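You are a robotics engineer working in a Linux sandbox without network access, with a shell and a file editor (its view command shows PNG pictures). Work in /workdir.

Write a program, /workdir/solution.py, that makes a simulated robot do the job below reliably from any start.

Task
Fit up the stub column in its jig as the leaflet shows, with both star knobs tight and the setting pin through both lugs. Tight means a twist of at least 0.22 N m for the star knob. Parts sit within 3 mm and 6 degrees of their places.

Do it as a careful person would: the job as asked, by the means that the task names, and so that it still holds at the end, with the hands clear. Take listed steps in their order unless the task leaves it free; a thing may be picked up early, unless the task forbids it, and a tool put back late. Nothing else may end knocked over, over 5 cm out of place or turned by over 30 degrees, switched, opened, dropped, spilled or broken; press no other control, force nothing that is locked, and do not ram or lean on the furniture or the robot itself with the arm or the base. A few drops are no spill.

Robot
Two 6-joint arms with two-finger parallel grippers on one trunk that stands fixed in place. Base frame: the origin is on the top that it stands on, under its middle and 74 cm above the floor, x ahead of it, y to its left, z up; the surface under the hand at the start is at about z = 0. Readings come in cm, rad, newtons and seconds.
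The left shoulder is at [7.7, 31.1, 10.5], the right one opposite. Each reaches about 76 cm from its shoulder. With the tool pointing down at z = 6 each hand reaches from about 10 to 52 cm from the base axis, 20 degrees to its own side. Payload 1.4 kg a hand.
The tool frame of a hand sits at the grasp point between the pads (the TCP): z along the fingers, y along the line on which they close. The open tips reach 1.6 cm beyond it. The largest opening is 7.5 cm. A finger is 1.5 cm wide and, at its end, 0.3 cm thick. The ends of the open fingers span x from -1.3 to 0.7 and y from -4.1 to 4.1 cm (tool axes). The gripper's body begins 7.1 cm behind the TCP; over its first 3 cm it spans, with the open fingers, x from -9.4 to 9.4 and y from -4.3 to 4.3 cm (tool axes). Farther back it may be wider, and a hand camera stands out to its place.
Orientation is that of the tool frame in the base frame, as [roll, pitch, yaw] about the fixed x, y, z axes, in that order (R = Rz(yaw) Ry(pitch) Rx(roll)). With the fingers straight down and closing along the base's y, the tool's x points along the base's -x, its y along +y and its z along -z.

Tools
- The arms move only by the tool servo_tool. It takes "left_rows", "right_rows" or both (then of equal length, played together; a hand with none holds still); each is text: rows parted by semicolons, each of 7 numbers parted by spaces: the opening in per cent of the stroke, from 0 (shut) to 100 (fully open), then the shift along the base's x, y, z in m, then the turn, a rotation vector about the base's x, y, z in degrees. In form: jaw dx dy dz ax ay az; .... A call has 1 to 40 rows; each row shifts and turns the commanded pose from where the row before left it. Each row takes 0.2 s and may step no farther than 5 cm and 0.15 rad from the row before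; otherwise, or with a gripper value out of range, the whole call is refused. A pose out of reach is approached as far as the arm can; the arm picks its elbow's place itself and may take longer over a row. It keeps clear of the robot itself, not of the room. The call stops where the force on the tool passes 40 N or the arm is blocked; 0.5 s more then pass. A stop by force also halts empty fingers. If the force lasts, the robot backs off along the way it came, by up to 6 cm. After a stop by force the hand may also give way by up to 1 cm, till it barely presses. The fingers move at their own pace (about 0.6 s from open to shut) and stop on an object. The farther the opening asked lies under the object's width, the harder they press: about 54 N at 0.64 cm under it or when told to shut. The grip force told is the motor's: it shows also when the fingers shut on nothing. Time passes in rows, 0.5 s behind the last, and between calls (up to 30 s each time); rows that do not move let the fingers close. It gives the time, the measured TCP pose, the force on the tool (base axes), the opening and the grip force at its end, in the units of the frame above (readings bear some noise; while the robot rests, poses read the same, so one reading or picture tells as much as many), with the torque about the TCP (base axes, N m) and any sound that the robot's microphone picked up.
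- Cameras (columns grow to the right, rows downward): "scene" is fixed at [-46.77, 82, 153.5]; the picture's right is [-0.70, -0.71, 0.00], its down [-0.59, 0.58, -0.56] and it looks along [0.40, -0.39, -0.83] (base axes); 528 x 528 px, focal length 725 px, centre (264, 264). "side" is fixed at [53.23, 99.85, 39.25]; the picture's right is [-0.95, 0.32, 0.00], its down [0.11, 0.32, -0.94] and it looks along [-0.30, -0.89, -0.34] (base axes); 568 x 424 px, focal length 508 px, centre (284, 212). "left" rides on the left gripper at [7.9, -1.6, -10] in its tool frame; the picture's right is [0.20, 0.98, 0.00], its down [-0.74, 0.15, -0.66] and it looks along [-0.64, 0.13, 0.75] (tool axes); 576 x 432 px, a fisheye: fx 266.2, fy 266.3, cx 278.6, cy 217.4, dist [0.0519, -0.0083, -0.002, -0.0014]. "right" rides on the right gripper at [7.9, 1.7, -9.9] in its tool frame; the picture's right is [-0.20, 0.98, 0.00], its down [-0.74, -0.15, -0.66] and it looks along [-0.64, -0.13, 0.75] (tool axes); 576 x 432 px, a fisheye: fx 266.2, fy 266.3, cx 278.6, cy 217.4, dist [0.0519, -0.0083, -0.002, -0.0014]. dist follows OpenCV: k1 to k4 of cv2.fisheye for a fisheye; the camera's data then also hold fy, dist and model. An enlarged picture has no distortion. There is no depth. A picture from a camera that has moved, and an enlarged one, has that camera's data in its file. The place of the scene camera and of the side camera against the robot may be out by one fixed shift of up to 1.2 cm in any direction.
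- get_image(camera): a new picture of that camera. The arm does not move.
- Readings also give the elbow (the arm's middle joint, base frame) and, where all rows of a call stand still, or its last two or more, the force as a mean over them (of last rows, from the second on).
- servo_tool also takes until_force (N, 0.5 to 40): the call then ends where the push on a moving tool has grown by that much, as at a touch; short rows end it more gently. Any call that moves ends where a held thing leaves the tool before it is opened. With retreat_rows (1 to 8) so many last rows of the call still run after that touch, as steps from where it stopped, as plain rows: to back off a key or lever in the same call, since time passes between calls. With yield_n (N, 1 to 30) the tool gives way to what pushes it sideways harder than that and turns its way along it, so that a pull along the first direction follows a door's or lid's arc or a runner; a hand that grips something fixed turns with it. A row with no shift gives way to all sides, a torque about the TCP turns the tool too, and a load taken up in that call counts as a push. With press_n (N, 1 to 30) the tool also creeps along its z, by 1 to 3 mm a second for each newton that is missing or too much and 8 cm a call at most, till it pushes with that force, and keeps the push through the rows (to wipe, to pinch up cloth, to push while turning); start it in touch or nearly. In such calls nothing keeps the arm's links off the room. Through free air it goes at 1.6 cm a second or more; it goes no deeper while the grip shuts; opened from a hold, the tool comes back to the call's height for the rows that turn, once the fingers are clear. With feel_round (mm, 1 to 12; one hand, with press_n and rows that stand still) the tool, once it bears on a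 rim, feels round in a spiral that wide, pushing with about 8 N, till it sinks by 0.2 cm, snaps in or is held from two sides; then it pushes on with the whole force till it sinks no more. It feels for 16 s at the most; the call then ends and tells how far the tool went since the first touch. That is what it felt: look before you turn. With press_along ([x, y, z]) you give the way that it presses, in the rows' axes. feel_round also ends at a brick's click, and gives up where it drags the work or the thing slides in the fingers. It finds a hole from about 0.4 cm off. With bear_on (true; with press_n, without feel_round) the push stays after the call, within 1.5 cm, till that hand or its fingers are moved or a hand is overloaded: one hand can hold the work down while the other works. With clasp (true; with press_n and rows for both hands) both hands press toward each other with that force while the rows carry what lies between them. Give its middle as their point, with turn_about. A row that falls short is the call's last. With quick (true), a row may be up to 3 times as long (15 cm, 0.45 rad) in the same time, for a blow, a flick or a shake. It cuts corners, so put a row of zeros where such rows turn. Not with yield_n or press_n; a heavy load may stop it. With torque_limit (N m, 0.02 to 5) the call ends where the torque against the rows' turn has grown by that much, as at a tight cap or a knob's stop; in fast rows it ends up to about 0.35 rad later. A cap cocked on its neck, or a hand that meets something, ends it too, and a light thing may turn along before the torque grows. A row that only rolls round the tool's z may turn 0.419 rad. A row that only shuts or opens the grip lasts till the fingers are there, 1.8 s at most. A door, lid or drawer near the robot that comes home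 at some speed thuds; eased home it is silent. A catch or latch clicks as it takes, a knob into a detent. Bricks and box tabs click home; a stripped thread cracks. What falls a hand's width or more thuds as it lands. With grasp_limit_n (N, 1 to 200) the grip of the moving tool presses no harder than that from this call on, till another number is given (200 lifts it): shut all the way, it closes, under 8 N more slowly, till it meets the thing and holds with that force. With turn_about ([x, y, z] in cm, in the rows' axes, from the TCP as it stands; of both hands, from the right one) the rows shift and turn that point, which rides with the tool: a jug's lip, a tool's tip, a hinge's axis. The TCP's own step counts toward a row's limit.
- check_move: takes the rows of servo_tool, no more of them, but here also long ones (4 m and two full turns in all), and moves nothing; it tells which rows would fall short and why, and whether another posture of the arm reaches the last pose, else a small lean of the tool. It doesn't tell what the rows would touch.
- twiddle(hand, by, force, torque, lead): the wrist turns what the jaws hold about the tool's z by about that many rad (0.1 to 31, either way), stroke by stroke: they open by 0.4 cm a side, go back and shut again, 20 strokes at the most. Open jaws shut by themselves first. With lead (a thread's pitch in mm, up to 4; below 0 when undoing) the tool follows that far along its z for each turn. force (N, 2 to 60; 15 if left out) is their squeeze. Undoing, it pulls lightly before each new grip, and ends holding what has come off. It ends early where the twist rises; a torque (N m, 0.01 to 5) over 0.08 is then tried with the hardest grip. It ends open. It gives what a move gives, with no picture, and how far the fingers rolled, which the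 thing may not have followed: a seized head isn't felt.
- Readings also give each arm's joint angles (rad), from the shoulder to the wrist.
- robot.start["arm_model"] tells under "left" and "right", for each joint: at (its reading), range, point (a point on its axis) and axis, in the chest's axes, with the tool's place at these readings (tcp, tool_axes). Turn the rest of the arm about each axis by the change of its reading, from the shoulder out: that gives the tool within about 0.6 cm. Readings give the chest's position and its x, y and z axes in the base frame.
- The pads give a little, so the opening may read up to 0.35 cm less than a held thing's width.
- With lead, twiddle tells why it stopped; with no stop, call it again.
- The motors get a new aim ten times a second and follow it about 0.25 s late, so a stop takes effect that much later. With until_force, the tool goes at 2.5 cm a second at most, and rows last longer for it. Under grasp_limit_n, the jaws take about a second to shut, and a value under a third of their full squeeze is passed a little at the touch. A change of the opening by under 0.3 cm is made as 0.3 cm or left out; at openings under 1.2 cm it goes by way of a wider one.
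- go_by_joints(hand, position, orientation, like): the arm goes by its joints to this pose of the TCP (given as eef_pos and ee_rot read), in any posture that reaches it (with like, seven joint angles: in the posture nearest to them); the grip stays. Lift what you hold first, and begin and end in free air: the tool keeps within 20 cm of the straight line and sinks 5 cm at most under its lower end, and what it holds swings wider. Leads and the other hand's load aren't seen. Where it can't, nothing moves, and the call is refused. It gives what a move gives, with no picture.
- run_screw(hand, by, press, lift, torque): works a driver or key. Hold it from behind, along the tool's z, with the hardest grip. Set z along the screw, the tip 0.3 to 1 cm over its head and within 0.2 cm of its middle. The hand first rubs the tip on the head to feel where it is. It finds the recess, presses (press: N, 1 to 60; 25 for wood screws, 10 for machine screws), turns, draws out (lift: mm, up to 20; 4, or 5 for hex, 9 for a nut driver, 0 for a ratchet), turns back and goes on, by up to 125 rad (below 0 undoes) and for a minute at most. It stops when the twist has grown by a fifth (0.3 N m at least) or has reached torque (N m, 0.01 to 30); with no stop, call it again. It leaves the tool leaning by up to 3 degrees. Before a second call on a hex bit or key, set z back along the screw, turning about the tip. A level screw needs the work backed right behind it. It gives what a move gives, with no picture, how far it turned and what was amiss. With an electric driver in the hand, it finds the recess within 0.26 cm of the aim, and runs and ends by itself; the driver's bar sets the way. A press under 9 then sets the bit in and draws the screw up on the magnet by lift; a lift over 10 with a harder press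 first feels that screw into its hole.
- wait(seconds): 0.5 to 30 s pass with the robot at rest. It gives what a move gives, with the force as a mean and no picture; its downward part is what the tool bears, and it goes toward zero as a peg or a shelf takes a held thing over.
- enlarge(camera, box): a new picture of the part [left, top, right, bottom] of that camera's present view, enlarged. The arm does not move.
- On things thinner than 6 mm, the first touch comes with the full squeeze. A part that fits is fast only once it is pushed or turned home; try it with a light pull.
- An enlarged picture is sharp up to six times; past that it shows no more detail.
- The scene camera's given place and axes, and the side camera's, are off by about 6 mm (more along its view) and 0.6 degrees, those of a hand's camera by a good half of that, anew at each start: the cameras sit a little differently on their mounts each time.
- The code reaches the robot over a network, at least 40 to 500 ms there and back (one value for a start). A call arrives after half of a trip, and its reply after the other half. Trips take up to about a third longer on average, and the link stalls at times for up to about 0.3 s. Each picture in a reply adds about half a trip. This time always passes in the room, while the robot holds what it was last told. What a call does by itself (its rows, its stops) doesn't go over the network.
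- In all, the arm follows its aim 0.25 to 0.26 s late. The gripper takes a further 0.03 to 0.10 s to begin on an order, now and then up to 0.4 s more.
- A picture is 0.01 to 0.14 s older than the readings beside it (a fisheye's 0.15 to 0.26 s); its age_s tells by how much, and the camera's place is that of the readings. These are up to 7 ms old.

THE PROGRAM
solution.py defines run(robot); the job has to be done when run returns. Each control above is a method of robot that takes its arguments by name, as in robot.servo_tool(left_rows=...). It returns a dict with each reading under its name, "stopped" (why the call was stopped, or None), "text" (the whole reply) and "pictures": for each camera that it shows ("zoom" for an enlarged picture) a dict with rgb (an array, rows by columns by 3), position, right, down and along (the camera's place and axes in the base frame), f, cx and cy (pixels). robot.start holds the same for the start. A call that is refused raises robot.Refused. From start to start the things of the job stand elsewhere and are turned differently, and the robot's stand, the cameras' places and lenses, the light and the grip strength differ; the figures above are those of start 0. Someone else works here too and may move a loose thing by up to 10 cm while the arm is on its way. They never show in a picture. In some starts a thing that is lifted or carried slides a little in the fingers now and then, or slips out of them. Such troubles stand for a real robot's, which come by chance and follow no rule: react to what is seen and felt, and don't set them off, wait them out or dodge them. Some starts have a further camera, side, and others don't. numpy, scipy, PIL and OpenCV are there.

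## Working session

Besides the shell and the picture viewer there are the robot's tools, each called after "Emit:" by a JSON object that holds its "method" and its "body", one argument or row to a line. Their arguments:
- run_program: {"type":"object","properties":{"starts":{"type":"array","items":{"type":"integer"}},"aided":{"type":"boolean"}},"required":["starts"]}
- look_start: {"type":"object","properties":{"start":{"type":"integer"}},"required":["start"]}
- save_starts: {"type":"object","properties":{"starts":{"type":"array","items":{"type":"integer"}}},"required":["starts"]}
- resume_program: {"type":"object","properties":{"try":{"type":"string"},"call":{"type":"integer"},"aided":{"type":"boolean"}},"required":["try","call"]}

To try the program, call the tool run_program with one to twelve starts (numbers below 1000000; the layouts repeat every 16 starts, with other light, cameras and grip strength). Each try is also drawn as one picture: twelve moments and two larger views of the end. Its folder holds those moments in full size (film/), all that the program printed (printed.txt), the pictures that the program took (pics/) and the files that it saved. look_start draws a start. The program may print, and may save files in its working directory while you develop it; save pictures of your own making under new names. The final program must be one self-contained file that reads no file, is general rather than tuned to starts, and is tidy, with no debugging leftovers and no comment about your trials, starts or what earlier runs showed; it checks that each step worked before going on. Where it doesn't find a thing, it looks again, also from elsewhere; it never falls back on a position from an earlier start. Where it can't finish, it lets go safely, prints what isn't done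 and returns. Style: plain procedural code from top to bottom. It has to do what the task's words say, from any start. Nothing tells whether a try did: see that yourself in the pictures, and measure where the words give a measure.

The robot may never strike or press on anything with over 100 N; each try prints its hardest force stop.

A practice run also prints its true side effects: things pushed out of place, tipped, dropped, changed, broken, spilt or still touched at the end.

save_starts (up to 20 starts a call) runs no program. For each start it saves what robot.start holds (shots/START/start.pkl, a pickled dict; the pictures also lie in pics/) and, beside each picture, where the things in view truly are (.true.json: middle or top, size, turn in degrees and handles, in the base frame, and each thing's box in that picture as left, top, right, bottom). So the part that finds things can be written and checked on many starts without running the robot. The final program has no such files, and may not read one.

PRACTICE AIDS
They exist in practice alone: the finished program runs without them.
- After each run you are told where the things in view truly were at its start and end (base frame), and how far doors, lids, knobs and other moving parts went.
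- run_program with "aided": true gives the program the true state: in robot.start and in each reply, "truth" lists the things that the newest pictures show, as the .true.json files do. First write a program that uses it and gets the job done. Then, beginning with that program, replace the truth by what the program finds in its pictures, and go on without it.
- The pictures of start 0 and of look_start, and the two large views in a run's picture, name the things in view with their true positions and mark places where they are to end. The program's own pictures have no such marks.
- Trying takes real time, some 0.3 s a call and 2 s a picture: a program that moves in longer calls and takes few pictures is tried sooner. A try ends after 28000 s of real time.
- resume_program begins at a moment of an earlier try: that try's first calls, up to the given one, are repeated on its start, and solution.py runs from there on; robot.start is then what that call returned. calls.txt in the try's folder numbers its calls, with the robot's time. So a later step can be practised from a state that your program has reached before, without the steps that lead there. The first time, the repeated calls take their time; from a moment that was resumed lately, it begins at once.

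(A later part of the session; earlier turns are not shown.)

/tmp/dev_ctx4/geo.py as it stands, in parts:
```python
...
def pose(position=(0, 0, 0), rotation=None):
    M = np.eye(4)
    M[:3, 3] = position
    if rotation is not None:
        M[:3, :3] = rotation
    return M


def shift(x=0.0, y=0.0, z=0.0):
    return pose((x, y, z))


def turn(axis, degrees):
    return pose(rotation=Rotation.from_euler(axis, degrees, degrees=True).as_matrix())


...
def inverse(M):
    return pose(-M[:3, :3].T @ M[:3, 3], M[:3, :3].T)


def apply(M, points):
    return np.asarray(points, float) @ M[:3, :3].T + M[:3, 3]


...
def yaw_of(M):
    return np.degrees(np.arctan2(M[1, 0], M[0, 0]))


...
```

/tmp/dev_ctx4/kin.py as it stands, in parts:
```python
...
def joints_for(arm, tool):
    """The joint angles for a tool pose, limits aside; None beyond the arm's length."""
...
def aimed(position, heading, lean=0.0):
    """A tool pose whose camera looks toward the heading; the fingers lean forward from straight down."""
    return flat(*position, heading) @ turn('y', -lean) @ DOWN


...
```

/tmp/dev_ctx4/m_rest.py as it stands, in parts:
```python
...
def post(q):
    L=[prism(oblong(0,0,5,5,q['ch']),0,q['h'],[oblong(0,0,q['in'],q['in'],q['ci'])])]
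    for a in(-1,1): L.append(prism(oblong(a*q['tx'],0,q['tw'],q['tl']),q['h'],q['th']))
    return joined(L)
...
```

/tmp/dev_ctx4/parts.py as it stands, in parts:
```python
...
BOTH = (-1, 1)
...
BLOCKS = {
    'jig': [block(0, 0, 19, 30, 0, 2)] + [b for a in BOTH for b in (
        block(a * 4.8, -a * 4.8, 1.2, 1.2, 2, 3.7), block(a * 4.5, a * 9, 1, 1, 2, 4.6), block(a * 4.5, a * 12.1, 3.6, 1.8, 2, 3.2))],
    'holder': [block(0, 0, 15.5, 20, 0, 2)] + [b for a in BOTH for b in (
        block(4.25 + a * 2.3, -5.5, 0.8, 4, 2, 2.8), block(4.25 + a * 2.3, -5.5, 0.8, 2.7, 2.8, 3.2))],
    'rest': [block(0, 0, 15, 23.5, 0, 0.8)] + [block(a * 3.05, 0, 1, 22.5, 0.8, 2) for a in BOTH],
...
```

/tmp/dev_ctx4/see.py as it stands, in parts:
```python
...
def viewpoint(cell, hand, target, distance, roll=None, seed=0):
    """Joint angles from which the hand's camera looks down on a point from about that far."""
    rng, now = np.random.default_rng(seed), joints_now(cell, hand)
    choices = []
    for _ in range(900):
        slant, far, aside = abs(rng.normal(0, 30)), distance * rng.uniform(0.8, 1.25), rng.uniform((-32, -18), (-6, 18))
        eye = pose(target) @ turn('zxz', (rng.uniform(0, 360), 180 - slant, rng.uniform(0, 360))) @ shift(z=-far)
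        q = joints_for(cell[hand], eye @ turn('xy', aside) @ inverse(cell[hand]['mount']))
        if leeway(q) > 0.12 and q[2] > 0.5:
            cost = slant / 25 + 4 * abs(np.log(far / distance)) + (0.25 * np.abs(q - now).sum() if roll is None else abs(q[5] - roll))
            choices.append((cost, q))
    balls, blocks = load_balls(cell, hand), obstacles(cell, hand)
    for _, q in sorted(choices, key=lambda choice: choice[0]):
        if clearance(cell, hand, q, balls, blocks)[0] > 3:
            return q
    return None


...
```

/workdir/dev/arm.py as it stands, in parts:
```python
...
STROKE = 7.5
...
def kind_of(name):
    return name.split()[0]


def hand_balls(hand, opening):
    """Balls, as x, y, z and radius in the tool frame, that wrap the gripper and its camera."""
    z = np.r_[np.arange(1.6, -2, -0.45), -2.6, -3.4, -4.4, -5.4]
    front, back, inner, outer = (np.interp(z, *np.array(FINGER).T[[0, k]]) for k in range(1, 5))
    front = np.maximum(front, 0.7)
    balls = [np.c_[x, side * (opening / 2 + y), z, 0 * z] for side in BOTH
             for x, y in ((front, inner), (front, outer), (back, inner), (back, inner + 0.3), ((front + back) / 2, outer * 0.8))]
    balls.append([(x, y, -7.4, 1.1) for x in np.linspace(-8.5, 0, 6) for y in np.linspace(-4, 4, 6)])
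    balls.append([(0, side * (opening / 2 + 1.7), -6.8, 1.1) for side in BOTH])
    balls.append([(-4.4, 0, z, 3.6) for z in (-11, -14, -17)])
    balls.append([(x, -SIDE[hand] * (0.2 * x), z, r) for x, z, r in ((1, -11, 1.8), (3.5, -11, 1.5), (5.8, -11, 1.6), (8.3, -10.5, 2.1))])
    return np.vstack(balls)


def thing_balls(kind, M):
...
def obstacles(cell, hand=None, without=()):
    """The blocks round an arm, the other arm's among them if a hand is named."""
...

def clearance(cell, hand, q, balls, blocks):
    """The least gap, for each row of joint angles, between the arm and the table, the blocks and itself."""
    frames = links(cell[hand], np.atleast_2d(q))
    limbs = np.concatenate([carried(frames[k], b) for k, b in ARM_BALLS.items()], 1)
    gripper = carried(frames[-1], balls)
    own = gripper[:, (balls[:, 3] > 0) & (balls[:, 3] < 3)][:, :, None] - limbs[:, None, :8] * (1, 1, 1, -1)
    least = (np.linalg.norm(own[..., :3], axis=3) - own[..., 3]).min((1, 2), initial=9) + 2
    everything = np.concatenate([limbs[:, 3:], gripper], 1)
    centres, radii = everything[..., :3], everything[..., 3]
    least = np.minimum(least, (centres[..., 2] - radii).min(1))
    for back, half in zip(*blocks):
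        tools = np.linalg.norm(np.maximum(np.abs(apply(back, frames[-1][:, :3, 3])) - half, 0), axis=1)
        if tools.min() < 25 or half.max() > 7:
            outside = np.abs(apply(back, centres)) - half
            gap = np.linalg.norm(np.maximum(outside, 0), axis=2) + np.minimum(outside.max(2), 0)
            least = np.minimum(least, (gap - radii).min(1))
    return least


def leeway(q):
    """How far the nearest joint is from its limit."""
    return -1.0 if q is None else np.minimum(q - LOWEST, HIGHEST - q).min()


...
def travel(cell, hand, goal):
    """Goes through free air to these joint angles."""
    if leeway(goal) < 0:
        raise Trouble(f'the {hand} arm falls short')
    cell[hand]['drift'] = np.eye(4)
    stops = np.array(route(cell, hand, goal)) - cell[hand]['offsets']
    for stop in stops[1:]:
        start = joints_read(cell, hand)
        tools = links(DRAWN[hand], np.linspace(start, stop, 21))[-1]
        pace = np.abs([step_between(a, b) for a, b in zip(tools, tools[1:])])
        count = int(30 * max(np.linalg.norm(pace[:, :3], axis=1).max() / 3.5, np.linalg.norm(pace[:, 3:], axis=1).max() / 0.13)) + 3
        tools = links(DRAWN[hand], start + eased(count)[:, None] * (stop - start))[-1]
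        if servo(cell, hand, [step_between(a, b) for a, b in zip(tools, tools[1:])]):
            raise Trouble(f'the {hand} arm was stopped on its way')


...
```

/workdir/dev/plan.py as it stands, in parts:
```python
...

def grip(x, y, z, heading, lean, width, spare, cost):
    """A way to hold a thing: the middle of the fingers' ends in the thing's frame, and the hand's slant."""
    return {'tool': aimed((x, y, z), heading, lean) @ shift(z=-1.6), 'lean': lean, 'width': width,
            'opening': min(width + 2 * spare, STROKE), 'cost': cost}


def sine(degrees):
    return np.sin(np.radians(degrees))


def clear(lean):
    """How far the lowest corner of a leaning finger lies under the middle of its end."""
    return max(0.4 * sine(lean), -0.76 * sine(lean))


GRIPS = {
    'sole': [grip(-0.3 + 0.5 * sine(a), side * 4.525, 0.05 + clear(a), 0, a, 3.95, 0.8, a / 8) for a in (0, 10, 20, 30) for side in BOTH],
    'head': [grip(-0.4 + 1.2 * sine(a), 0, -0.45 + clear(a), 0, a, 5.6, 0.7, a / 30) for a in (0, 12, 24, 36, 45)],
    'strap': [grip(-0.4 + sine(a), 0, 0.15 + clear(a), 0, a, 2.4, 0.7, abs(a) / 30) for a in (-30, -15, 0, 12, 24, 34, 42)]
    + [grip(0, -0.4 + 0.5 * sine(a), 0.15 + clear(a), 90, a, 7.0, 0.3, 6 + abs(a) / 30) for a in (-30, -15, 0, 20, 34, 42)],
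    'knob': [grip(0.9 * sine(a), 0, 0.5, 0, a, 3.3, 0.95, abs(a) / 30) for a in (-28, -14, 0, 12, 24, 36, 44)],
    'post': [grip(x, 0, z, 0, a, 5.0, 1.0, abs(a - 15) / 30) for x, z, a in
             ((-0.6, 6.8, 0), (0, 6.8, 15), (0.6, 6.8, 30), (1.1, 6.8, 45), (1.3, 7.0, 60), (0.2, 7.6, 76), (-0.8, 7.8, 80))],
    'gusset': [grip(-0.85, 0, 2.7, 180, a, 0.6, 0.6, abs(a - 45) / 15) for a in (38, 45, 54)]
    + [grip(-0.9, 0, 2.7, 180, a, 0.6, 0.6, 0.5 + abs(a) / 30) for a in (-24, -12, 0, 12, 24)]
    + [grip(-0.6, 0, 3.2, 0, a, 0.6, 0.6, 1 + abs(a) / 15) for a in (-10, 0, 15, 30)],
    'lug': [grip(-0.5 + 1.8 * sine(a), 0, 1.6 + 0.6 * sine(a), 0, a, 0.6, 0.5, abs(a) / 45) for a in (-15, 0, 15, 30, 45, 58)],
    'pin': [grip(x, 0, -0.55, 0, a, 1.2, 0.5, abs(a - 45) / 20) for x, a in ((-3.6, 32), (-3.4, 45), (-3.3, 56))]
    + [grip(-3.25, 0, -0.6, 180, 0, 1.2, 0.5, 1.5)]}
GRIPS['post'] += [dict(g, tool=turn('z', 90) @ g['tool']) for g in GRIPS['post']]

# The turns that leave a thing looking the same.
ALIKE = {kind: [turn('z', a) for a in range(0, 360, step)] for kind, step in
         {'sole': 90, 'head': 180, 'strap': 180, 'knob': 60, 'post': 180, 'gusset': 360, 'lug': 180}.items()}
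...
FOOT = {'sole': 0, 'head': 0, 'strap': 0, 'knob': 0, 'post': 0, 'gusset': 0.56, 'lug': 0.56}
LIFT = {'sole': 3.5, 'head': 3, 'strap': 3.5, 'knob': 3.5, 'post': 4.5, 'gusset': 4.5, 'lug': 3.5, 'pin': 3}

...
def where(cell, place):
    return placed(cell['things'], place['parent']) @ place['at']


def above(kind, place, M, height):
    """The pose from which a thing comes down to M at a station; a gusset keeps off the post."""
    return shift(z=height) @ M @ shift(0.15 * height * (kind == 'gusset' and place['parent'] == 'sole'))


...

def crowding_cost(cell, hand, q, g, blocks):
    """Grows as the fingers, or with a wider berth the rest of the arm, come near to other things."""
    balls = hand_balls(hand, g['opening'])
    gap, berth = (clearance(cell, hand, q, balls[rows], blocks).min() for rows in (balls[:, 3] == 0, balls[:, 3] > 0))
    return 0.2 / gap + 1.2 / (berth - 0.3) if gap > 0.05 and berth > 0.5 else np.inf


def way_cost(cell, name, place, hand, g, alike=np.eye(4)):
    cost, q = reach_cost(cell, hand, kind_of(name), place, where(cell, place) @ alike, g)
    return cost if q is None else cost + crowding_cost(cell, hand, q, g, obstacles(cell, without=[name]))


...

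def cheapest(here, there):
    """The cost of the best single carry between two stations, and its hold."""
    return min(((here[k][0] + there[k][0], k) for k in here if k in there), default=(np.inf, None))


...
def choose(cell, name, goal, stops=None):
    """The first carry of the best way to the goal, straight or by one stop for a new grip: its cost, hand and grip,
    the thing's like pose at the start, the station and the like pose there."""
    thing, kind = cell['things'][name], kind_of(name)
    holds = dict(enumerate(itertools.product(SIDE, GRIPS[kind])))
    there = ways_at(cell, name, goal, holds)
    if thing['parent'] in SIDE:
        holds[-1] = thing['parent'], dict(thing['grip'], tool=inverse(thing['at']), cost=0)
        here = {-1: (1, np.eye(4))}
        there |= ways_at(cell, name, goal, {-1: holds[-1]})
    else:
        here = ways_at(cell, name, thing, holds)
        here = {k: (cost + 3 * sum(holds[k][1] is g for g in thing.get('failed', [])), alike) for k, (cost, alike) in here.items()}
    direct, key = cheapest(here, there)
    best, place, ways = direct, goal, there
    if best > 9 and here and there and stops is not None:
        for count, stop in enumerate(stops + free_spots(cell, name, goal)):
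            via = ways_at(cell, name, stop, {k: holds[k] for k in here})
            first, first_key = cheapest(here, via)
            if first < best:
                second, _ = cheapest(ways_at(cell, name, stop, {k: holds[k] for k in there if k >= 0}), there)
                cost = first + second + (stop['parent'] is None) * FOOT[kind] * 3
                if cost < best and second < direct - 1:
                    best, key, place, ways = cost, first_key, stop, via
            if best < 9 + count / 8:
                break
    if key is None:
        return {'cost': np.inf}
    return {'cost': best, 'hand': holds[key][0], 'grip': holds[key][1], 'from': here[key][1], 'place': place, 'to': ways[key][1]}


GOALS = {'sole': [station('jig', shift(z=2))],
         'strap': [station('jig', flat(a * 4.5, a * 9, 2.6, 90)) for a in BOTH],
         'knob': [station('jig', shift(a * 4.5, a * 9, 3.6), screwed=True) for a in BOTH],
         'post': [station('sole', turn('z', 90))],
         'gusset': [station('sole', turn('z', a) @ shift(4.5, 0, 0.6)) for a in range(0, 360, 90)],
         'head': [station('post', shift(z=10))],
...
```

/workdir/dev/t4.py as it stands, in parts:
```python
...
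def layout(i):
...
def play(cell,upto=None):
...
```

```bash
cd /workdir/dev; cat > why.py <<'E'
from t4 import *
import arm
def why(cell,name,place,hands=SIDE):
    kind=kind_of(name); blocks=obstacles(cell,without=[name])
    for hand in hands:
        for g in GRIPS[kind]:
            rows=[]
            for alike in ALIKE[kind]:
                tools=stances(kind,place,where(cell,place)@alike,g)
                q=[joints_for(cell[hand],t) for t in tools]
                if any(a is None for a in q): rows.append((-9,'far')); continue
                q=np.array(q); r=np.minimum(q-LOWEST,HIGHEST-q).min(0)
                b=hand_balls(hand,g['opening'])
                if r.min()<0.03: rows.append((r.min()-1,f'J{r.argmin()+1} {r.min():.2f}')); continue
                gap,berth=(clearance(cell,hand,q,b[m],blocks).min() for m in (b[:,3]==0,b[:,3]>0))
                rows.append((min(gap,berth-.45,r.min()*5),f'J{r.argmin()+1} {r.min():.2f} gap {gap:.2f} berth {berth:.2f} cost {way_cost(cell,name,place,hand,g,alike):.1f} yaw {yaw_of(alike):.0f}'))
            best=max(rows)
            if best[0]>-1.25: print('  ',hand,g['lean'],round(yaw_of(g['tool']@DOWN)),best[1])
if __name__=='__main__':
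    for arg in sys.argv[1:]:
        i,kind=arg.split(':'); cell=layout(int(i)); play(cell,kind); name=[n for n in cell['things'] if kind_of(n)==kind]
        print(arg,'start',name[0]); why(cell,name[0],cell['things'][name[0]])
        for k,goal in enumerate(GOALS[kind]):
            if min(choose(cell,n,goal)['cost'] for n in name)>9: print(' goal',k); why(cell,name[0],goal)
E
python - <<'E'
s=open('plan.py').read()
a=s.index("def above"); b=s.index("def crowding_cost")
s=s[:a]+'''def lifted(kind, place, M, more=0.0):
    """The pose from which a held thing goes to M at a station; a gusset keeps off the post."""
    if place.get('threaded'):
        return shift(z=0.4 * more) @ M @ shift(-7.5 - more)
    height = LIFT[kind] + more
    return shift(z=height) @ M @ shift(0.2 * height * (kind == 'gusset' and place['parent'] == 'sole'))


def withdrawn(tool, g, more=0.0):
    """The pose from which the open fingers slide onto a thing."""
    return tool @ shift(z=-g['depth'] - more)


def stances(kind, place, M, g):
    """The tool's poses at a station: at the thing, with the thing lifted, with the fingers withdrawn, and in a knob's stroke."""
    strokes = [M @ turn('z', -a) @ g['tool'] for a in (70, 135) if place.get('screwed')]
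    return [M @ g['tool'], lifted(kind, place, M) @ g['tool'], withdrawn(M @ g['tool'], g)] + strokes


def reach_cost(cell, hand, kind, place, M, g):
    """How awkward it is for an arm to hold a thing at M by a grip, and the joint angles that it passes there."""
    tools = stances(kind, place, M, g)
    askew = abs(tools[0][2, 1])
    if askew > 0.25 and not place.get('threaded') or place.get('screwed') and tools[0][2, 2] > -0.985:
        return np.inf, None
    q = [joints_for(cell[hand], tool) for tool in tools]
    room = min(leeway(cell[hand], angles) for angles in q)
    if room < 0.03:
        return np.inf, None
    cost = g['cost'] / 2 + 0.12 / room + 0.2 / q[0][2] ** 2 + 0.4 * abs(q[0][4]) + 0.2 * abs(q[0][5]) + askew
    return cost, np.vstack([np.linspace(q[0], end, 12)[[1, 6, 11]] for end in q[1:3]] + q[3:])


'''+s[b:]
a=s.index("def grip("); b=s.index("def sine")
s=s[:a]+'''def grip(kind, end, heading, lean, width, spare, cost):
    """A way to hold a thing: the middle of the fingers' ends in the thing's frame, and the hand's slant.
    Its depth is how far the fingers have to draw back to be clear of the thing."""
    tool = aimed(end, heading, lean) @ shift(z=-1.6)
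    x, _, z, _ = thing_balls(kind, inverse(tool)).T
    depth = np.minimum(2.9 - z, np.where(x < 0, x + 5 - z, 9))[x < 1.5].max()
    return {'tool': tool, 'lean': lean, 'depth': depth, 'width': width, 'opening': min(width + 2 * spare, STROKE), 'cost': cost}


'''+s[b:]
a=s.index("GRIPS = {"); b=s.index("GRIPS['post'] +=")
s=s[:a]+'''GRIPS = {
    'sole': [grip('sole', (-0.3 + 0.5 * sine(a), side * 4.525, 0.05 + clear(a)), 0, a, 3.95, 0.8, a / 8) for a in (0, 10, 20, 30) for side in BOTH],
    'head': [grip('head', (-0.4 + 1.2 * sine(a), 0, -0.45 + clear(a)), 0, a, 5.6, 0.7, a / 30) for a in (0, 12, 24, 36, 45)],
    'strap': [grip('strap', (-0.4 + sine(a), 0, 0.15 + clear(a)), 0, a, 2.4, 0.7, abs(a) / 30) for a in (-30, -15, 0, 12, 24, 34, 42)]
    + [grip('strap', (0, -0.4 + 0.5 * sine(a), 0.15 + clear(a)), 90, a, 7.0, 0.3, 6 + abs(a) / 30) for a in (-30, -15, 0, 20, 34, 42)],
    'knob': [grip('knob', (0.9 * sine(a), 0, 0.5), 0, a, 3.3, 0.95, abs(a) / 30) for a in (-28, -14, 0, 12, 24, 36, 44)],
    'post': [grip('post', (x, 0, z), 0, a, 5.0, 1.0, abs(a - 15) / 30) for x, z, a in
             ((-0.6, 6.8, 0), (0, 6.8, 15), (0.6, 6.8, 30), (1.1, 6.8, 45), (1.3, 7.0, 60), (0.2, 7.6, 76), (-0.8, 7.8, 80))],
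    'gusset': [grip('gusset', (-0.85, 0, 2.7), 180, a, 0.6, 0.6, abs(a - 45) / 15) for a in (38, 45, 54)]
    + [grip('gusset', (-0.9, 0, 2.7), 180, a, 0.6, 0.6, 0.5 + abs(a) / 30) for a in (-24, -12, 0, 12, 24)]
    + [grip('gusset', (-0.6, 0, 3.2), 0, a, 0.6, 0.6, 1 + abs(a) / 15) for a in (-20, -10, 0, 15, 30)],
    'lug': [grip('lug', (-0.5 + 1.8 * sine(a), 0, 1.6 + 0.6 * sine(a)), 0, a, 0.6, 0.5, abs(a) / 45) for a in (-15, 0, 15, 30, 45)]
    + [grip('lug', (0, 0, 3.0), 0, a, 0.6, 0.5, a / 30) for a in (52, 58)],
    'pin': [grip('pin', (x, 0, -0.55), 0, a, 1.2, 0.5, abs(a - 45) / 20) for x, a in ((-3.6, 32), (-3.4, 45), (-3.3, 56))]
    + [grip('pin', (-3.25, 0, -0.6), 180, a, 1.2, 0.5, 1.5) for a in (0, -15, -30)]}
'''+s[b:]
s=s.replace("LIFT = {'sole': 3.5, 'head': 3, 'strap': 3.5, 'knob': 3.5, 'post': 4.5, 'gusset': 4.5, 'lug': 3.5, 'pin': 3}","LIFT = {'sole': 3.2, 'head': 2.2, 'strap': 3.3, 'knob': 2.6, 'post': 2.4, 'gusset': 2.4, 'lug': 2.0, 'pin': 2.0}")
open('plan.py','w').write(s)
s=open('arm.py').read()
s=s.replace('''def leeway(q):
    """How far the nearest joint is from its limit."""
    return -1.0 if q is None else np.minimum(q - LOWEST, HIGHEST - q).min()''','''def leeway(arm, q):
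    """How far the nearest joint, or its reading, is from its limit."""
    if q is None:
        return -1.0
    both = np.array([q, q - arm['offsets']])
    return np.minimum(both - LOWEST, HIGHEST - both).min()''').replace("if leeway(goal) < 0:","if leeway(cell[hand], goal) < -0.01:")
open('arm.py','w').write(s)
s=open('see.py').read()
s=s.replace("leeway(q) > 0.12","leeway(cell[hand], q) > 0.12")
open('see.py','w').write(s)
E
export OPENBLAS_NUM_THREADS=1; python -c "
from plan import *
for k,G in GRIPS.items(): print(k,[(g['lean'],round(float(g['depth']),1)) for g in G])"; python why.py 4:pin 7:pin 1:gusset 3:gusset 3:lug 7:strap
```

```text
sole [(0, 1.8), (0, 1.8), (10, 1.9), (10, 1.9), (20, 1.9), (20, 1.9), (30, 1.9), (30, 1.9)]
head [(0, 2.3), (12, 2.5), (24, 2.8), (36, 3.1), (45, 3.3)]
strap [(-30, 2.9), (-15, 2.3), (0, 2.1), (12, 2.2), (24, 2.2), (34, 2.3), (42, 3.3), (-30, 2.6), (-15, 2.4), (0, 2.1), (20, 2.3), (34, 2.4), (42, 2.5)]
knob [(-28, 4.1), (-14, 3.7), (0, 3.2), (12, 3.3), (24, 4.0), (36, 4.3), (44, 4.4)]
post [(0, 5.1), (15, 5.6), (30, 6.1), (45, 6.5), (60, 6.4), (76, 4.5), (80, 3.4), (0, 5.1), (15, 5.6), (30, 6.1), (45, 6.5), (60, 6.4), (76, 4.5), (80, 3.4)]
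gusset [(38, 4.7), (45, 4.6), (54, 4.3), (-24, 4.7), (-12, 4.7), (0, 4.6), (12, 4.8), (24, 4.9), (-20, 4.3), (-10, 4.2), (0, 4.1), (15, 4.3), (30, 4.4)]
lug [(-15, 4.8), (0, 4.1), (15, 4.4), (30, 4.8), (45, 5.1), (52, 3.9), (58, 3.9)]
pin [(32, 2.8), (45, 2.9), (56, 2.9), (0, 2.5), (-15, 2.8), (-30, 3.0)]
4:pin start pin
   left 32 0 J6 0.70 gap -0.20 berth 2.51 cost inf yaw 0
   left 45 0 J6 0.66 gap -0.29 berth 1.61 cost inf yaw 0
   left 56 0 J6 0.63 gap -0.35 berth 0.67 cost inf yaw 0
   left 0 180 J6 0.31 gap -0.15 berth 1.07 cost inf yaw 0
   left -15 180 J6 0.32 gap -0.13 berth 1.98 cost inf yaw 0
   left -30 180 J6 0.37 gap -0.25 berth 0.79 cost inf yaw 0
   right 32 0 J3 0.68 gap 0.27 berth 6.32 cost 1.4 yaw 0
   right 45 0 J3 0.45 gap 0.27 berth 3.47 cost 1.2 yaw 0
   right 56 0 J3 0.24 gap 0.30 berth 0.67 cost 3.6 yaw 0
   right 0 180 J4 0.28 gap -0.03 berth 7.08 cost inf yaw 180
   right -15 180 J4 -0.16
 goal 0
   left 32 0 J3 0.33 gap 0.69 berth 2.28 cost 2.7 yaw 180
   left 45 0 J3 0.30 gap 0.97 berth -0.57 cost inf yaw 180
   left 56 0 J4 -0.10
   left 0 180 J4 0.56 gap 0.65 berth 4.63 cost 2.7 yaw 0
   left -15 180 J4 0.21 gap 0.67 berth 4.61 cost 3.2 yaw 0
   left -30 180 J6 0.28 gap 0.74 berth 1.79 cost 3.4 yaw 180
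   right 32 0 J4 0.11 gap 0.73 berth 0.26 cost inf yaw 180
   right 45 0 J4 0.13 gap 0.58 berth 0.07 cost inf yaw 180
   right 56 0 J4 -0.22
   right 0 180 J4 0.69 gap 0.65 berth 4.63 cost 2.7 yaw 0
   right -15 180 J6 0.25 gap 0.67 berth 1.25 cost 3.9 yaw 180
   right -30 180 J4 -0.17
7:pin start pin
   left 32 0 J6 0.12 gap 0.14 berth 3.91 cost inf yaw 180
   left 45 0 J6 -0.05
   left 0 180 J6 0.48 gap -0.15 berth 3.44 cost inf yaw 0
   left -15 180 J6 0.54 gap -0.13 berth 0.77 cost inf yaw 0
   left -30 180 J3 0.45 gap -0.06 berth 0.34 cost inf yaw 180
   right 32 0 J4 0.42 gap -0.20 berth 1.55 cost inf yaw 0
   right 45 0 J4 0.34 gap -0.29 berth -0.30 cost inf yaw 0
   right 56 0 J3 -0.01
   right 0 180 J4 0.42 gap -0.03 berth 7.08 cost inf yaw 180
   right -15 180 J4 0.13 gap -0.13 berth 7.24 cost inf yaw 180
   right -30 180 J6 0.14 gap -0.27 berth 0.34 cost inf yaw 0
 goal 0
   left 32 0 J4 0.30 gap 0.73 berth 3.25 cost 1.8 yaw 180
   left 45 0 J4 0.62 gap 0.97 berth 2.48 cost 1.6 yaw 180
   left 56 0 J5 0.63 gap 0.98 berth 2.33 cost 2.2 yaw 180
   left 0 180 J4 0.44 gap 0.65 berth 4.63 cost 2.8 yaw 0
   left -15 180 J6 0.00
   left -30 180 J6 0.21 gap 0.74 berth 2.94 cost 3.3 yaw 180
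   right 32 0 J4 0.16 gap 0.73 berth 3.67 cost 2.2 yaw 180
   right 45 0 J6 0.69 gap 0.97 berth 2.56 cost 1.9 yaw 180
   right 56 0 J3 0.49 gap 0.98 berth 2.45 cost 2.7 yaw 180
   right 0 180 J5 0.64 gap 0.65 berth 4.26 cost 3.0 yaw 0
   right -15 180 J4 0.29 gap 0.67 berth 4.61 cost 3.2 yaw 0
   right -30 180 J6 0.19 gap 0.74 berth 1.56 cost 3.4 yaw 180
1:gusset start gusset 1
   right -24 180 J4 -0.04
   right -12 180 J4 0.13 gap 1.54 berth 4.27 cost 1.9 yaw 0
   right 0 180 J4 0.29 gap 2.41 berth 4.23 cost 1.1 yaw 0
   right 12 180 J4 0.43 gap 2.53 berth 1.76 cost 1.7 yaw 0
   right 24 180 J4 0.55 gap 2.42 berth 0.19 cost inf yaw 0
 goal 0
   left -24 180 J6 -0.09
   left -12 180 J6 -0.13
   left 0 180 J6 -0.20
   left 0 0 J4 -0.13
   left 15 0 J4 0.27 gap -0.75 berth 0.40 cost inf yaw 0
   right -24 180 J6 -0.12
   right -12 180 J6 -0.17
   right 0 180 J6 -0.23
   right 0 0 J4 -0.04
   right 15 0 J4 0.31 gap -0.75 berth 0.40 cost inf yaw 0
 goal 1
   left 38 180 J4 0.77 gap 0.14 berth 2.87 cost 2.3 yaw 0
   left 45 180 J5 0.87 gap 0.62 berth 3.62 cost 1.2 yaw 0
   left 54 180 J5 0.71 gap 0.71 berth 2.57 cost 1.8 yaw 0
   left -12 180 J4 -0.19
   left 24 180 J4 0.54 gap -1.01 berth 1.74 cost inf yaw 0
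   left -20 0 J6 -0.11
   left -10 0 J6 -0.16
   left 0 0 J6 -0.22
   right -24 180 J6 -0.25
   right 0 0 J4 -0.07
   right 15 0 J4 0.33 gap -0.75 berth 0.79 cost inf yaw 0
3:gusset start gusset 1
   left 45 180 J6 -0.07
   left 54 180 J6 -0.24
   left -24 180 J4 0.23 gap 0.83 berth 2.41 cost 2.4 yaw 0
   left -12 180 J4 0.27 gap 1.54 berth 4.27 cost 1.7 yaw 0
   left 0 180 J4 0.27 gap 2.41 berth 4.42 cost 1.4 yaw 0
   left 12 180 J4 0.24 gap 2.53 berth 2.50 cost 2.0 yaw 0
   left 24 180 J4 0.17 gap 2.42 berth 0.87 cost 4.1 yaw 0
   left -10 0 J4 0.25 gap 1.93 berth 1.87 cost 2.6 yaw 0
   left 0 0 J4 0.27 gap 2.81 berth 3.90 cost 1.7 yaw 0
   left 15 0 J4 0.25 gap 2.70 berth 4.68 cost 2.3 yaw 0
   left 30 0 J4 0.19 gap 2.85 berth 4.06 cost 3.1 yaw 0
   right -24 180 J4 -0.13
   right -12 180 J4 0.07 gap 1.54 berth 4.27 cost 2.8 yaw 0
   right 0 180 J4 0.25 gap 2.41 berth 4.20 cost 1.3 yaw 0
   right 12 180 J4 0.39 gap 2.53 berth 1.09 cost 2.6 yaw 0
   right -10 0 J6 0.02
   right 0 0 J6 -0.07
   right 15 0 J6 -0.25
 goal 2
   left -24 180 J4 -0.09
   left 24 180 J4 0.57 gap -1.01 berth 1.52 cost inf yaw 0
3:lug start lug 1
   left -15 0 J4 0.37 gap 1.25 berth 4.30 cost 1.4 yaw 180
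   left 0 0 J4 0.32 gap 1.60 berth 4.92 cost 1.0 yaw 0
   left 15 0 J4 0.34 gap 1.57 berth 4.79 cost 1.3 yaw 0
   left 30 0 J4 0.32 gap 1.55 berth 4.37 cost 1.7 yaw 0
   left 45 0 J4 0.22 gap 1.53 berth 0.49 cost inf yaw 0
   left 52 0 J6 0.09 gap 2.45 berth -0.30 cost inf yaw 0
   left 58 0 J6 -0.04
   right -15 0 J4 -0.11
   right 0 0 J4 0.22 gap 1.60 berth 4.92 cost 1.1 yaw 0
   right 15 0 J4 0.48 gap 1.57 berth 4.79 cost 1.1 yaw 0
   right 30 0 J4 0.72 gap 1.55 berth 3.21 cost 1.4 yaw 0
   right 45 0 J3 0.89 gap 1.53 berth -0.43 cost inf yaw 0
7:strap start strap 1
   left -30 0 J4 0.03
   left -15 0 J4 0.28 gap 0.15 berth 5.74 cost 1.6 yaw 180
   left 0 0 J4 0.52 gap 0.15 berth 7.15 cost 1.1 yaw 180
   left 12 0 J4 0.71 gap 0.09 berth 5.11 cost 1.5 yaw 180
   left 24 0 J3 0.60 gap 0.03 berth 3.76 cost 2.0 yaw 180
   left 34 0 J3 0.44 gap -0.02 berth 2.07 cost 2.9 yaw 180
   left 42 0 J3 0.32 gap -0.05 berth 0.16 cost inf yaw 180
   left -30 90 J4 0.30 gap 0.15 berth 2.97 cost 5.2 yaw 180
   left -15 90 J4 0.43 gap 0.15 berth 5.74 cost 4.6 yaw 180
   left 0 90 J6 0.33 gap 0.15 berth 7.45 cost 4.5 yaw 0
   left 20 90 J6 0.04 gap 0.05 berth 6.72 cost 7.7 yaw 0
   left 34 90 J6 0.50 gap -0.02 berth 3.19 cost 6.0 yaw 180
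   left 42 90 J6 0.36 gap -0.05 berth 1.21 cost 7.7 yaw 180
```

```bash
cd /workdir/dev; python - <<'E'
s=open('arm.py').read()
s=s.replace("front = np.maximum(front, 0.7)","front = np.maximum(front, 0.5)")
open('arm.py','w').write(s)
s=open('plan.py').read()
a=s.index("def grip("); b=s.index("def sine")
s=s[:a]+'''def grip(kind, end, heading, lean, width, spare, cost):
    """A way to hold a thing: the middle of the fingers' ends in the thing's frame, and the hand's slant.
    Its exits are the shifts, along the fingers or straight up, that take the fingers clear of the thing."""
    tool, exits = aimed(end, heading, lean) @ shift(z=-1.6), []
    fingers = hand_balls('left', 0)[:, :3] * (1, 0, 1)
    for way in [(0, 0, -1)] + [tool[2, :3]] * (lean != 0):
        shifts = np.outer(np.arange(1.5, 9, 0.25), way)
        points = apply(tool, fingers + shifts[:, None])
        gaps = np.min([gaps_to(inverse(frame), half, points).min(1) for frame, half in BLOCKS[kind]], 0)
        exits.append(shifts[np.argmax(gaps > 1.1)])
    return {'tool': tool, 'lean': lean, 'exits': exits, 'width': width, 'opening': min(width + 2 * spare, STROKE), 'cost': cost}


'''+s[b:]
s=s.replace("return max(0.4 * sine(lean), -0.76 * sine(lean))","return max(0.5 * sine(lean), -0.76 * sine(lean))")
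s=s.replace("for a in (-20, -10, 0, 15, 30)],","for a in (-20, -10, 0)]\n    + [grip('gusset', (x, 0, z), 0, a, 0.6, 0.6, 2 + a / 10) for x, z, a in ((0.1, 2.6, 7), (0.6, 1.8, 11))],")
s=s.replace("grip('pin', (-3.25, 0, -0.6), 180, a, 1.2, 0.5, 1.5) for a in (0, -15, -30)","grip('pin', (-3.4, 0, -0.55), 180, a, 1.2, 0.5, 1.5) for a in (0, -15, -30)")
a=s.index("def withdrawn"); b=s.index("def cheapest")
s=s[:a]+'''def reach_cost(cell, hand, kind, place, g, way):
    """How awkward it is for an arm to serve a station by a grip, and the joint angles that it passes there."""
    M = where(cell, place) @ way['alike']
    tool = M @ g['tool']
    askew = abs(tool[2, 1])
    if askew > 0.25 and kind != 'pin' or place.get('screwed') and tool[2, 2] > -0.985:
        return np.inf, None
    strokes = [M @ turn('z', -a) @ g['tool'] for a in (70, 135) if place.get('screwed')]
    q = [joints_for(cell[hand], pass_by) for pass_by in [tool, lifted(kind, place, M) @ g['tool'], tool @ pose(way['exit'])] + strokes]
    room = min(leeway(cell[hand], angles) for angles in q)
    if room < 0.03:
        return np.inf, None
    cost = g['cost'] / 2 + 0.12 / room + 0.2 / min(angles[2] for angles in q) ** 2 + 0.4 * abs(q[0][4]) + 0.2 * abs(q[0][5])
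    return cost + askew * (1 if place.get('threaded') else 3), np.vstack([np.linspace(q[0], end, 12)[[1, 6, 11]] for end in q[1:3]] + q[3:])


def crowding_cost(cell, hand, q, g, blocks):
    """Grows as the fingers, or with a wider berth the rest of the arm, come near to other things."""
    balls = hand_balls(hand, g['opening'])
    gap, berth = (clearance(cell, hand, q, balls[rows], blocks).min() for rows in (balls[:, 3] == 0, balls[:, 3] > 0))
    return 0.2 / gap + 1.2 / (berth - 0.3) if gap > 0.05 and berth > 0.5 else np.inf


def ways_at(cell, name, place, holds, alikes=None):
    """The best way in which each hold, a hand and a grip, can serve a station: its cost, the thing's like pose and the fingers' exit."""
    kind, ways, blocks = kind_of(name), {}, obstacles(cell, without=[name])
    for k, (hand, g) in holds.items():
        tries = [{'alike': alike, 'exit': out} for alike in alikes or ALIKE[kind] for out in g['exits']]
        least = np.inf
        for cost, q, way in sorted(((*reach_cost(cell, hand, kind, place, g, way), way) for way in tries), key=lambda entry: entry[0])[:12]:
            if cost + 0.6 < least:
                cost += crowding_cost(cell, hand, q, g, blocks)
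                if cost < least:
                    least, ways[k] = cost, dict(way, cost=cost)
    return ways


'''+s[b:]
s=s.replace("return min(((here[k][0] + there[k][0], k) for k in here if k in there), default=(np.inf, None))","return min(((here[k]['cost'] + there[k]['cost'], k) for k in here if k in there), default=(np.inf, None))")
s=s.replace("here = {-1: (1, np.eye(4))}","here = {-1: {'cost': 1}}")
s=s.replace("""        here = {k: (cost + 3 * sum(holds[k][1] is g for g in thing.get('failed', [])), alike) for k, (cost, alike) in here.items()}
""","""        for k in here:
            here[k]['cost'] += 3 * sum(holds[k][1] is g for g in thing.get('failed', []))
""")
s=s.replace("'from': here[key][1], 'place': place, 'to': ways[key][1]}","'from': here[key], 'place': place, 'to': ways[key]}")
s=s.replace("the thing's like pose at the start, the station and the like pose there.","the way at the start, the station and the way there.")
open('plan.py','w').write(s)
s=open('arm.py').read()
s=s.replace('''            outside = np.abs(apply(back, centres)) - half
            gap = np.linalg.norm(np.maximum(outside, 0), axis=2) + np.minimum(outside.max(2), 0)
            least = np.minimum(least, (gap - radii).min(1))''','''            least = np.minimum(least, (gaps_to(back, half, centres) - radii).min(1))''')
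s=s.replace('''        tools = np.linalg.norm(np.maximum(np.abs(apply(back, frames[-1][:, :3, 3])) - half, 0), axis=1)
        if tools.min() < 25 or half.max() > 7:''','''        if half.max() > 7 or gaps_to(back, half, frames[-1][:, :3, 3]).min() < 25:''')
s=s.replace('''def clearance(''','''def gaps_to(back, half, points):
    """How far points are outside a block, given by the inverse of its frame and its half sizes."""
    outside = np.abs(apply(back, points)) - half
    return np.linalg.norm(np.maximum(outside, 0), axis=-1) + np.minimum(outside.max(-1), 0)


def clearance(''')
open('arm.py','w').write(s)
s=open('why.py').read()
s=s.replace("for alike in ALIKE[kind]:","for alike,out in itertools.product(ALIKE[kind],g['exits']):").replace("tools=stances(kind,place,where(cell,place)@alike,g)","M=where(cell,place)@alike; tools=[M@g['tool'],lifted(kind,place,M)@g['tool'],M@g['tool']@pose(out)]")
s=s.replace(" cost {way_cost(cell,name,place,hand,g,alike):.1f}","").replace("print(arg,'start',name[0]); why(cell,name[0],cell['things'][name[0]])","""
        for n in name:
            if min([w['cost'] for w in ways_at(cell,n,cell['things'][n],dict(enumerate(itertools.product(SIDE,GRIPS[kind])))).values()]+[99])>5: print(arg,'start',n); why(cell,n,cell['things'][n])""").replace("print(' goal',k)","print(arg,' goal',k)")
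open('why.py','w').write(s)
E
export OPENBLAS_NUM_THREADS=1; python -c "
from plan import *
for k,G in GRIPS.items(): print(k,[(g['lean'],*[round(float(np.linalg.norm(e)),1) for e in g['exits']]) for g in G][:13])"
(timeout 560 python t4.py 0 1 2 3 4 5 6 7 > /tmp/o1 2>&1 & timeout 560 python t4.py 8 9 10 11 12 13 14 15 > /tmp/o2 2>&1; wait); cat /tmp/o1 /tmp/o2
```

```text
sole [(0, 1.8), (0, 1.8), (10, 1.8, 1.8), (10, 1.8, 1.8), (20, 2.0, 1.8), (20, 2.0, 1.8), (30, 2.0, 1.8), (30, 2.0, 1.8)]
head [(0, 2.2), (12, 2.2, 2.2), (24, 2.5, 2.3), (36, 2.8, 2.2), (45, 3.2, 2.2)]
strap [(-30, 2.2, 2.0), (-15, 2.2, 2.0), (0, 2.0), (12, 2.0, 2.0), (24, 2.2, 2.0), (34, 2.5, 2.0), (42, 2.8, 2.0), (-30, 2.2, 2.0), (-15, 2.2, 2.0), (0, 2.0), (20, 2.2, 2.0), (34, 2.2, 2.0), (42, 2.2, 2.0)]
knob [(-28, 4.0, 3.5), (-14, 3.5, 3.2), (0, 3.2), (12, 3.2, 3.2), (24, 3.8, 3.3), (36, 4.2, 3.5), (44, 4.2, 3.5)]
post [(0, 5.0), (15, 5.2, 5.2), (30, 6.0, 5.2), (45, 6.5, 5.5), (60, 6.2, 5.3), (76, 4.2, 4.8), (80, 3.0, 4.5), (0, 5.0), (15, 5.2, 5.2), (30, 6.0, 5.2), (45, 6.5, 5.5), (60, 6.2, 5.3), (76, 4.2, 4.8)]
gusset [(38, 4.8, 4.8), (45, 4.2, 5.0), (54, 3.8, 5.0), (-24, 4.8, 4.8), (-12, 4.8, 4.7), (0, 4.5), (12, 4.8, 4.7), (24, 4.8, 4.8), (-20, 4.2, 4.2), (-10, 4.2, 4.2), (0, 4.0), (7, 4.8, 4.8), (11, 5.5, 5.5)]
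lug [(-15, 4.5, 4.5), (0, 4.0), (15, 4.2, 4.0), (30, 4.5, 4.0), (45, 5.0, 4.0), (52, 3.8, 3.0), (58, 3.8, 3.0)]
pin [(32, 2.8, 2.8), (45, 2.8, 2.8), (56, 2.8, 2.8), (0, 2.5), (-15, 2.5, 2.5), (-30, 2.8, 2.8)]
0 so:l0(2) st:l24(4) st:l34(6) kn:r36(7)_l0(3) kn:r0(3) po:l15(2) gu:l0(4) gu:r38(4) gu:l45(3) gu:r45(4) he:l12(3) lu:r45(3) lu:r45(3) pi:l45(3) 13s
1 so:l0(3) st:l0(3) st:l12(5) kn:r24(8)_l0(4) kn:r0(3) po:l45(3) gu:r0(13)_r7(9) gu:r45(7)>l45(3) gu:r0(7)_r45(3) gu:r0(8)_r38(4) he:l24(3) lu:r30(2) lu:r30(3) pi:r45(3) 16s
2 so:l0(2) st:l0(2) st:l42(14)_l0(2) kn:l0(3) kn:r44(10)_l0(2) po:l15(2) gu:l45(8)>l0(5) gu:l45(4) gu:l45(4) gu:r45(4) he:l12(3) lu:r52(5) lu:r52(5) pi:l32(3) 13s
3 so:l0(2) st:l0(2) st:l12(3) kn:l0(2) kn:l24(6)_l0(2) po:l45(2) gu:l38(12) gu:l0(4) gu:l0(5) gu:r45(3) he:l12(4) lu:r58(5) lu:r52(5) pi:r32(4) 19s
4 so:l0(3) st:l0(2) st:l0(3) kn:r0(3) kn:l0(3) po:l15(2) gu:r45(7)>l0(5) gu:r45(7)>l45(4) gu:r45(3) gu:r45(2) he:l12(3) lu:r30(2) lu:r30(2) pi:r0(5) 16s
5 so:l0(2) st:l0(4) st:l24(4) kn:l0(6) kn:r0(4) po:l15(2) gu:r45(7)>l0(5) gu:l45(3) gu:l45(2) gu:r45(2) he:l12(3) lu:r45(3) lu:r45(3) pi:r45(3) 14s
6 so:l0(2) st:l12(3) st:r24(5) kn:l0(7) kn:r0(3) po:l15(2) gu:r0(10)_l0(5) gu:r0(8)_l45(3) gu:r-12(10)_r45(3) gu:r-12(9)_r45(3) he:l12(3) lu:r30(3) lu:r0(8)_l15(5) pi:r0(5) 19s
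7 so:l0(2) st:l0(2) st:FAIL kn:l0(2) kn:l0(3) po:l30(2) gu:r0(10)_l0(5) gu:r38(7)>l45(3) gu:r0(8)_r45(3) gu:r-12(9)_r45(4) he:l12(3) lu:r30(3) lu:r30(3) pi:r0(5) 18s
8 so:l0(2) st:l0(2) st:l12(3) kn:l0(4) kn:r36(7)_l0(3) po:l15(2) gu:l45(8)>l0(5) gu:l45(3) gu:r45(3) gu:l45(3) he:l12(3) lu:r45(3) lu:l30(3) pi:l45(3) 13s
9 so:l0(2) st:l0(2) st:l0(3) kn:l0(2) kn:r36(7)_l0(3) po:l30(2) gu:l45(8)>l0(5) gu:l45(3) gu:r45(2) gu:l45(3) he:l12(3) lu:r45(3) lu:l30(3) pi:l45(3) 13s
10 so:l0(3) st:l12(2) st:l0(3) kn:r-14(6)_l0(2) kn:r-14(6)_r0(2) po:l15(2) gu:r45(10)>l0(7) gu:r45(5)>l45(3) gu:r45(3) gu:r45(3) he:l12(3) lu:r30(2) lu:r30(2) pi:r45(3) 15s
11 so:l0(2) st:l0(2) st:l0(2) kn:l0(3) kn:r12(5)_l0(2) po:l45(5) gu:r0(8)_l45(4) gu:l0(4) gu:l0(4) gu:r45(2) he:l0(3) lu:r58(5) lu:l0(9)_r52(5) pi:r32(4) 14s
12 so:l0(3) st:l24(3) st:r24(4) kn:l0(3) kn:r0(3) po:l30(2) gu:r0(9)_r0(5) gu:r0(9)_r0(5) gu:r0(9)_l45(4) gu:r0(8)_r38(4) he:l24(3) lu:r30(2) lu:r30(3) pi:r45(4) 16s
13 so:l0(4) st:l12(3) st:FAIL kn:r0(5)_l0(2) kn:FAIL po:FAIL gu:r0(11)_l7(7) gu:l45(8)>l0(5) gu:l45(3) gu:l12(8)_l45(3) he:l36(4) lu:r45(4) lu:r45(4) pi:l45(2) 19s
14 so:l0(2) st:l0(2) st:l0(2) kn:l0(3) kn:r24(6)_l0(2) po:l30(2) gu:r45(7)>l0(5) gu:l45(3) gu:r45(2) gu:r45(2) he:l12(3) lu:r45(3) lu:r45(3) pi:r45(3) 12s
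15 so:l0(2) st:l12(3) st:l0(3) kn:l0(3) kn:r0(3) po:l45(2) gu:l45(7)>l0(5) gu:l45(2) gu:r45(2) gu:l45(2) he:l12(3) lu:r45(3) lu:r45(3) pi:l45(2) 14s
```

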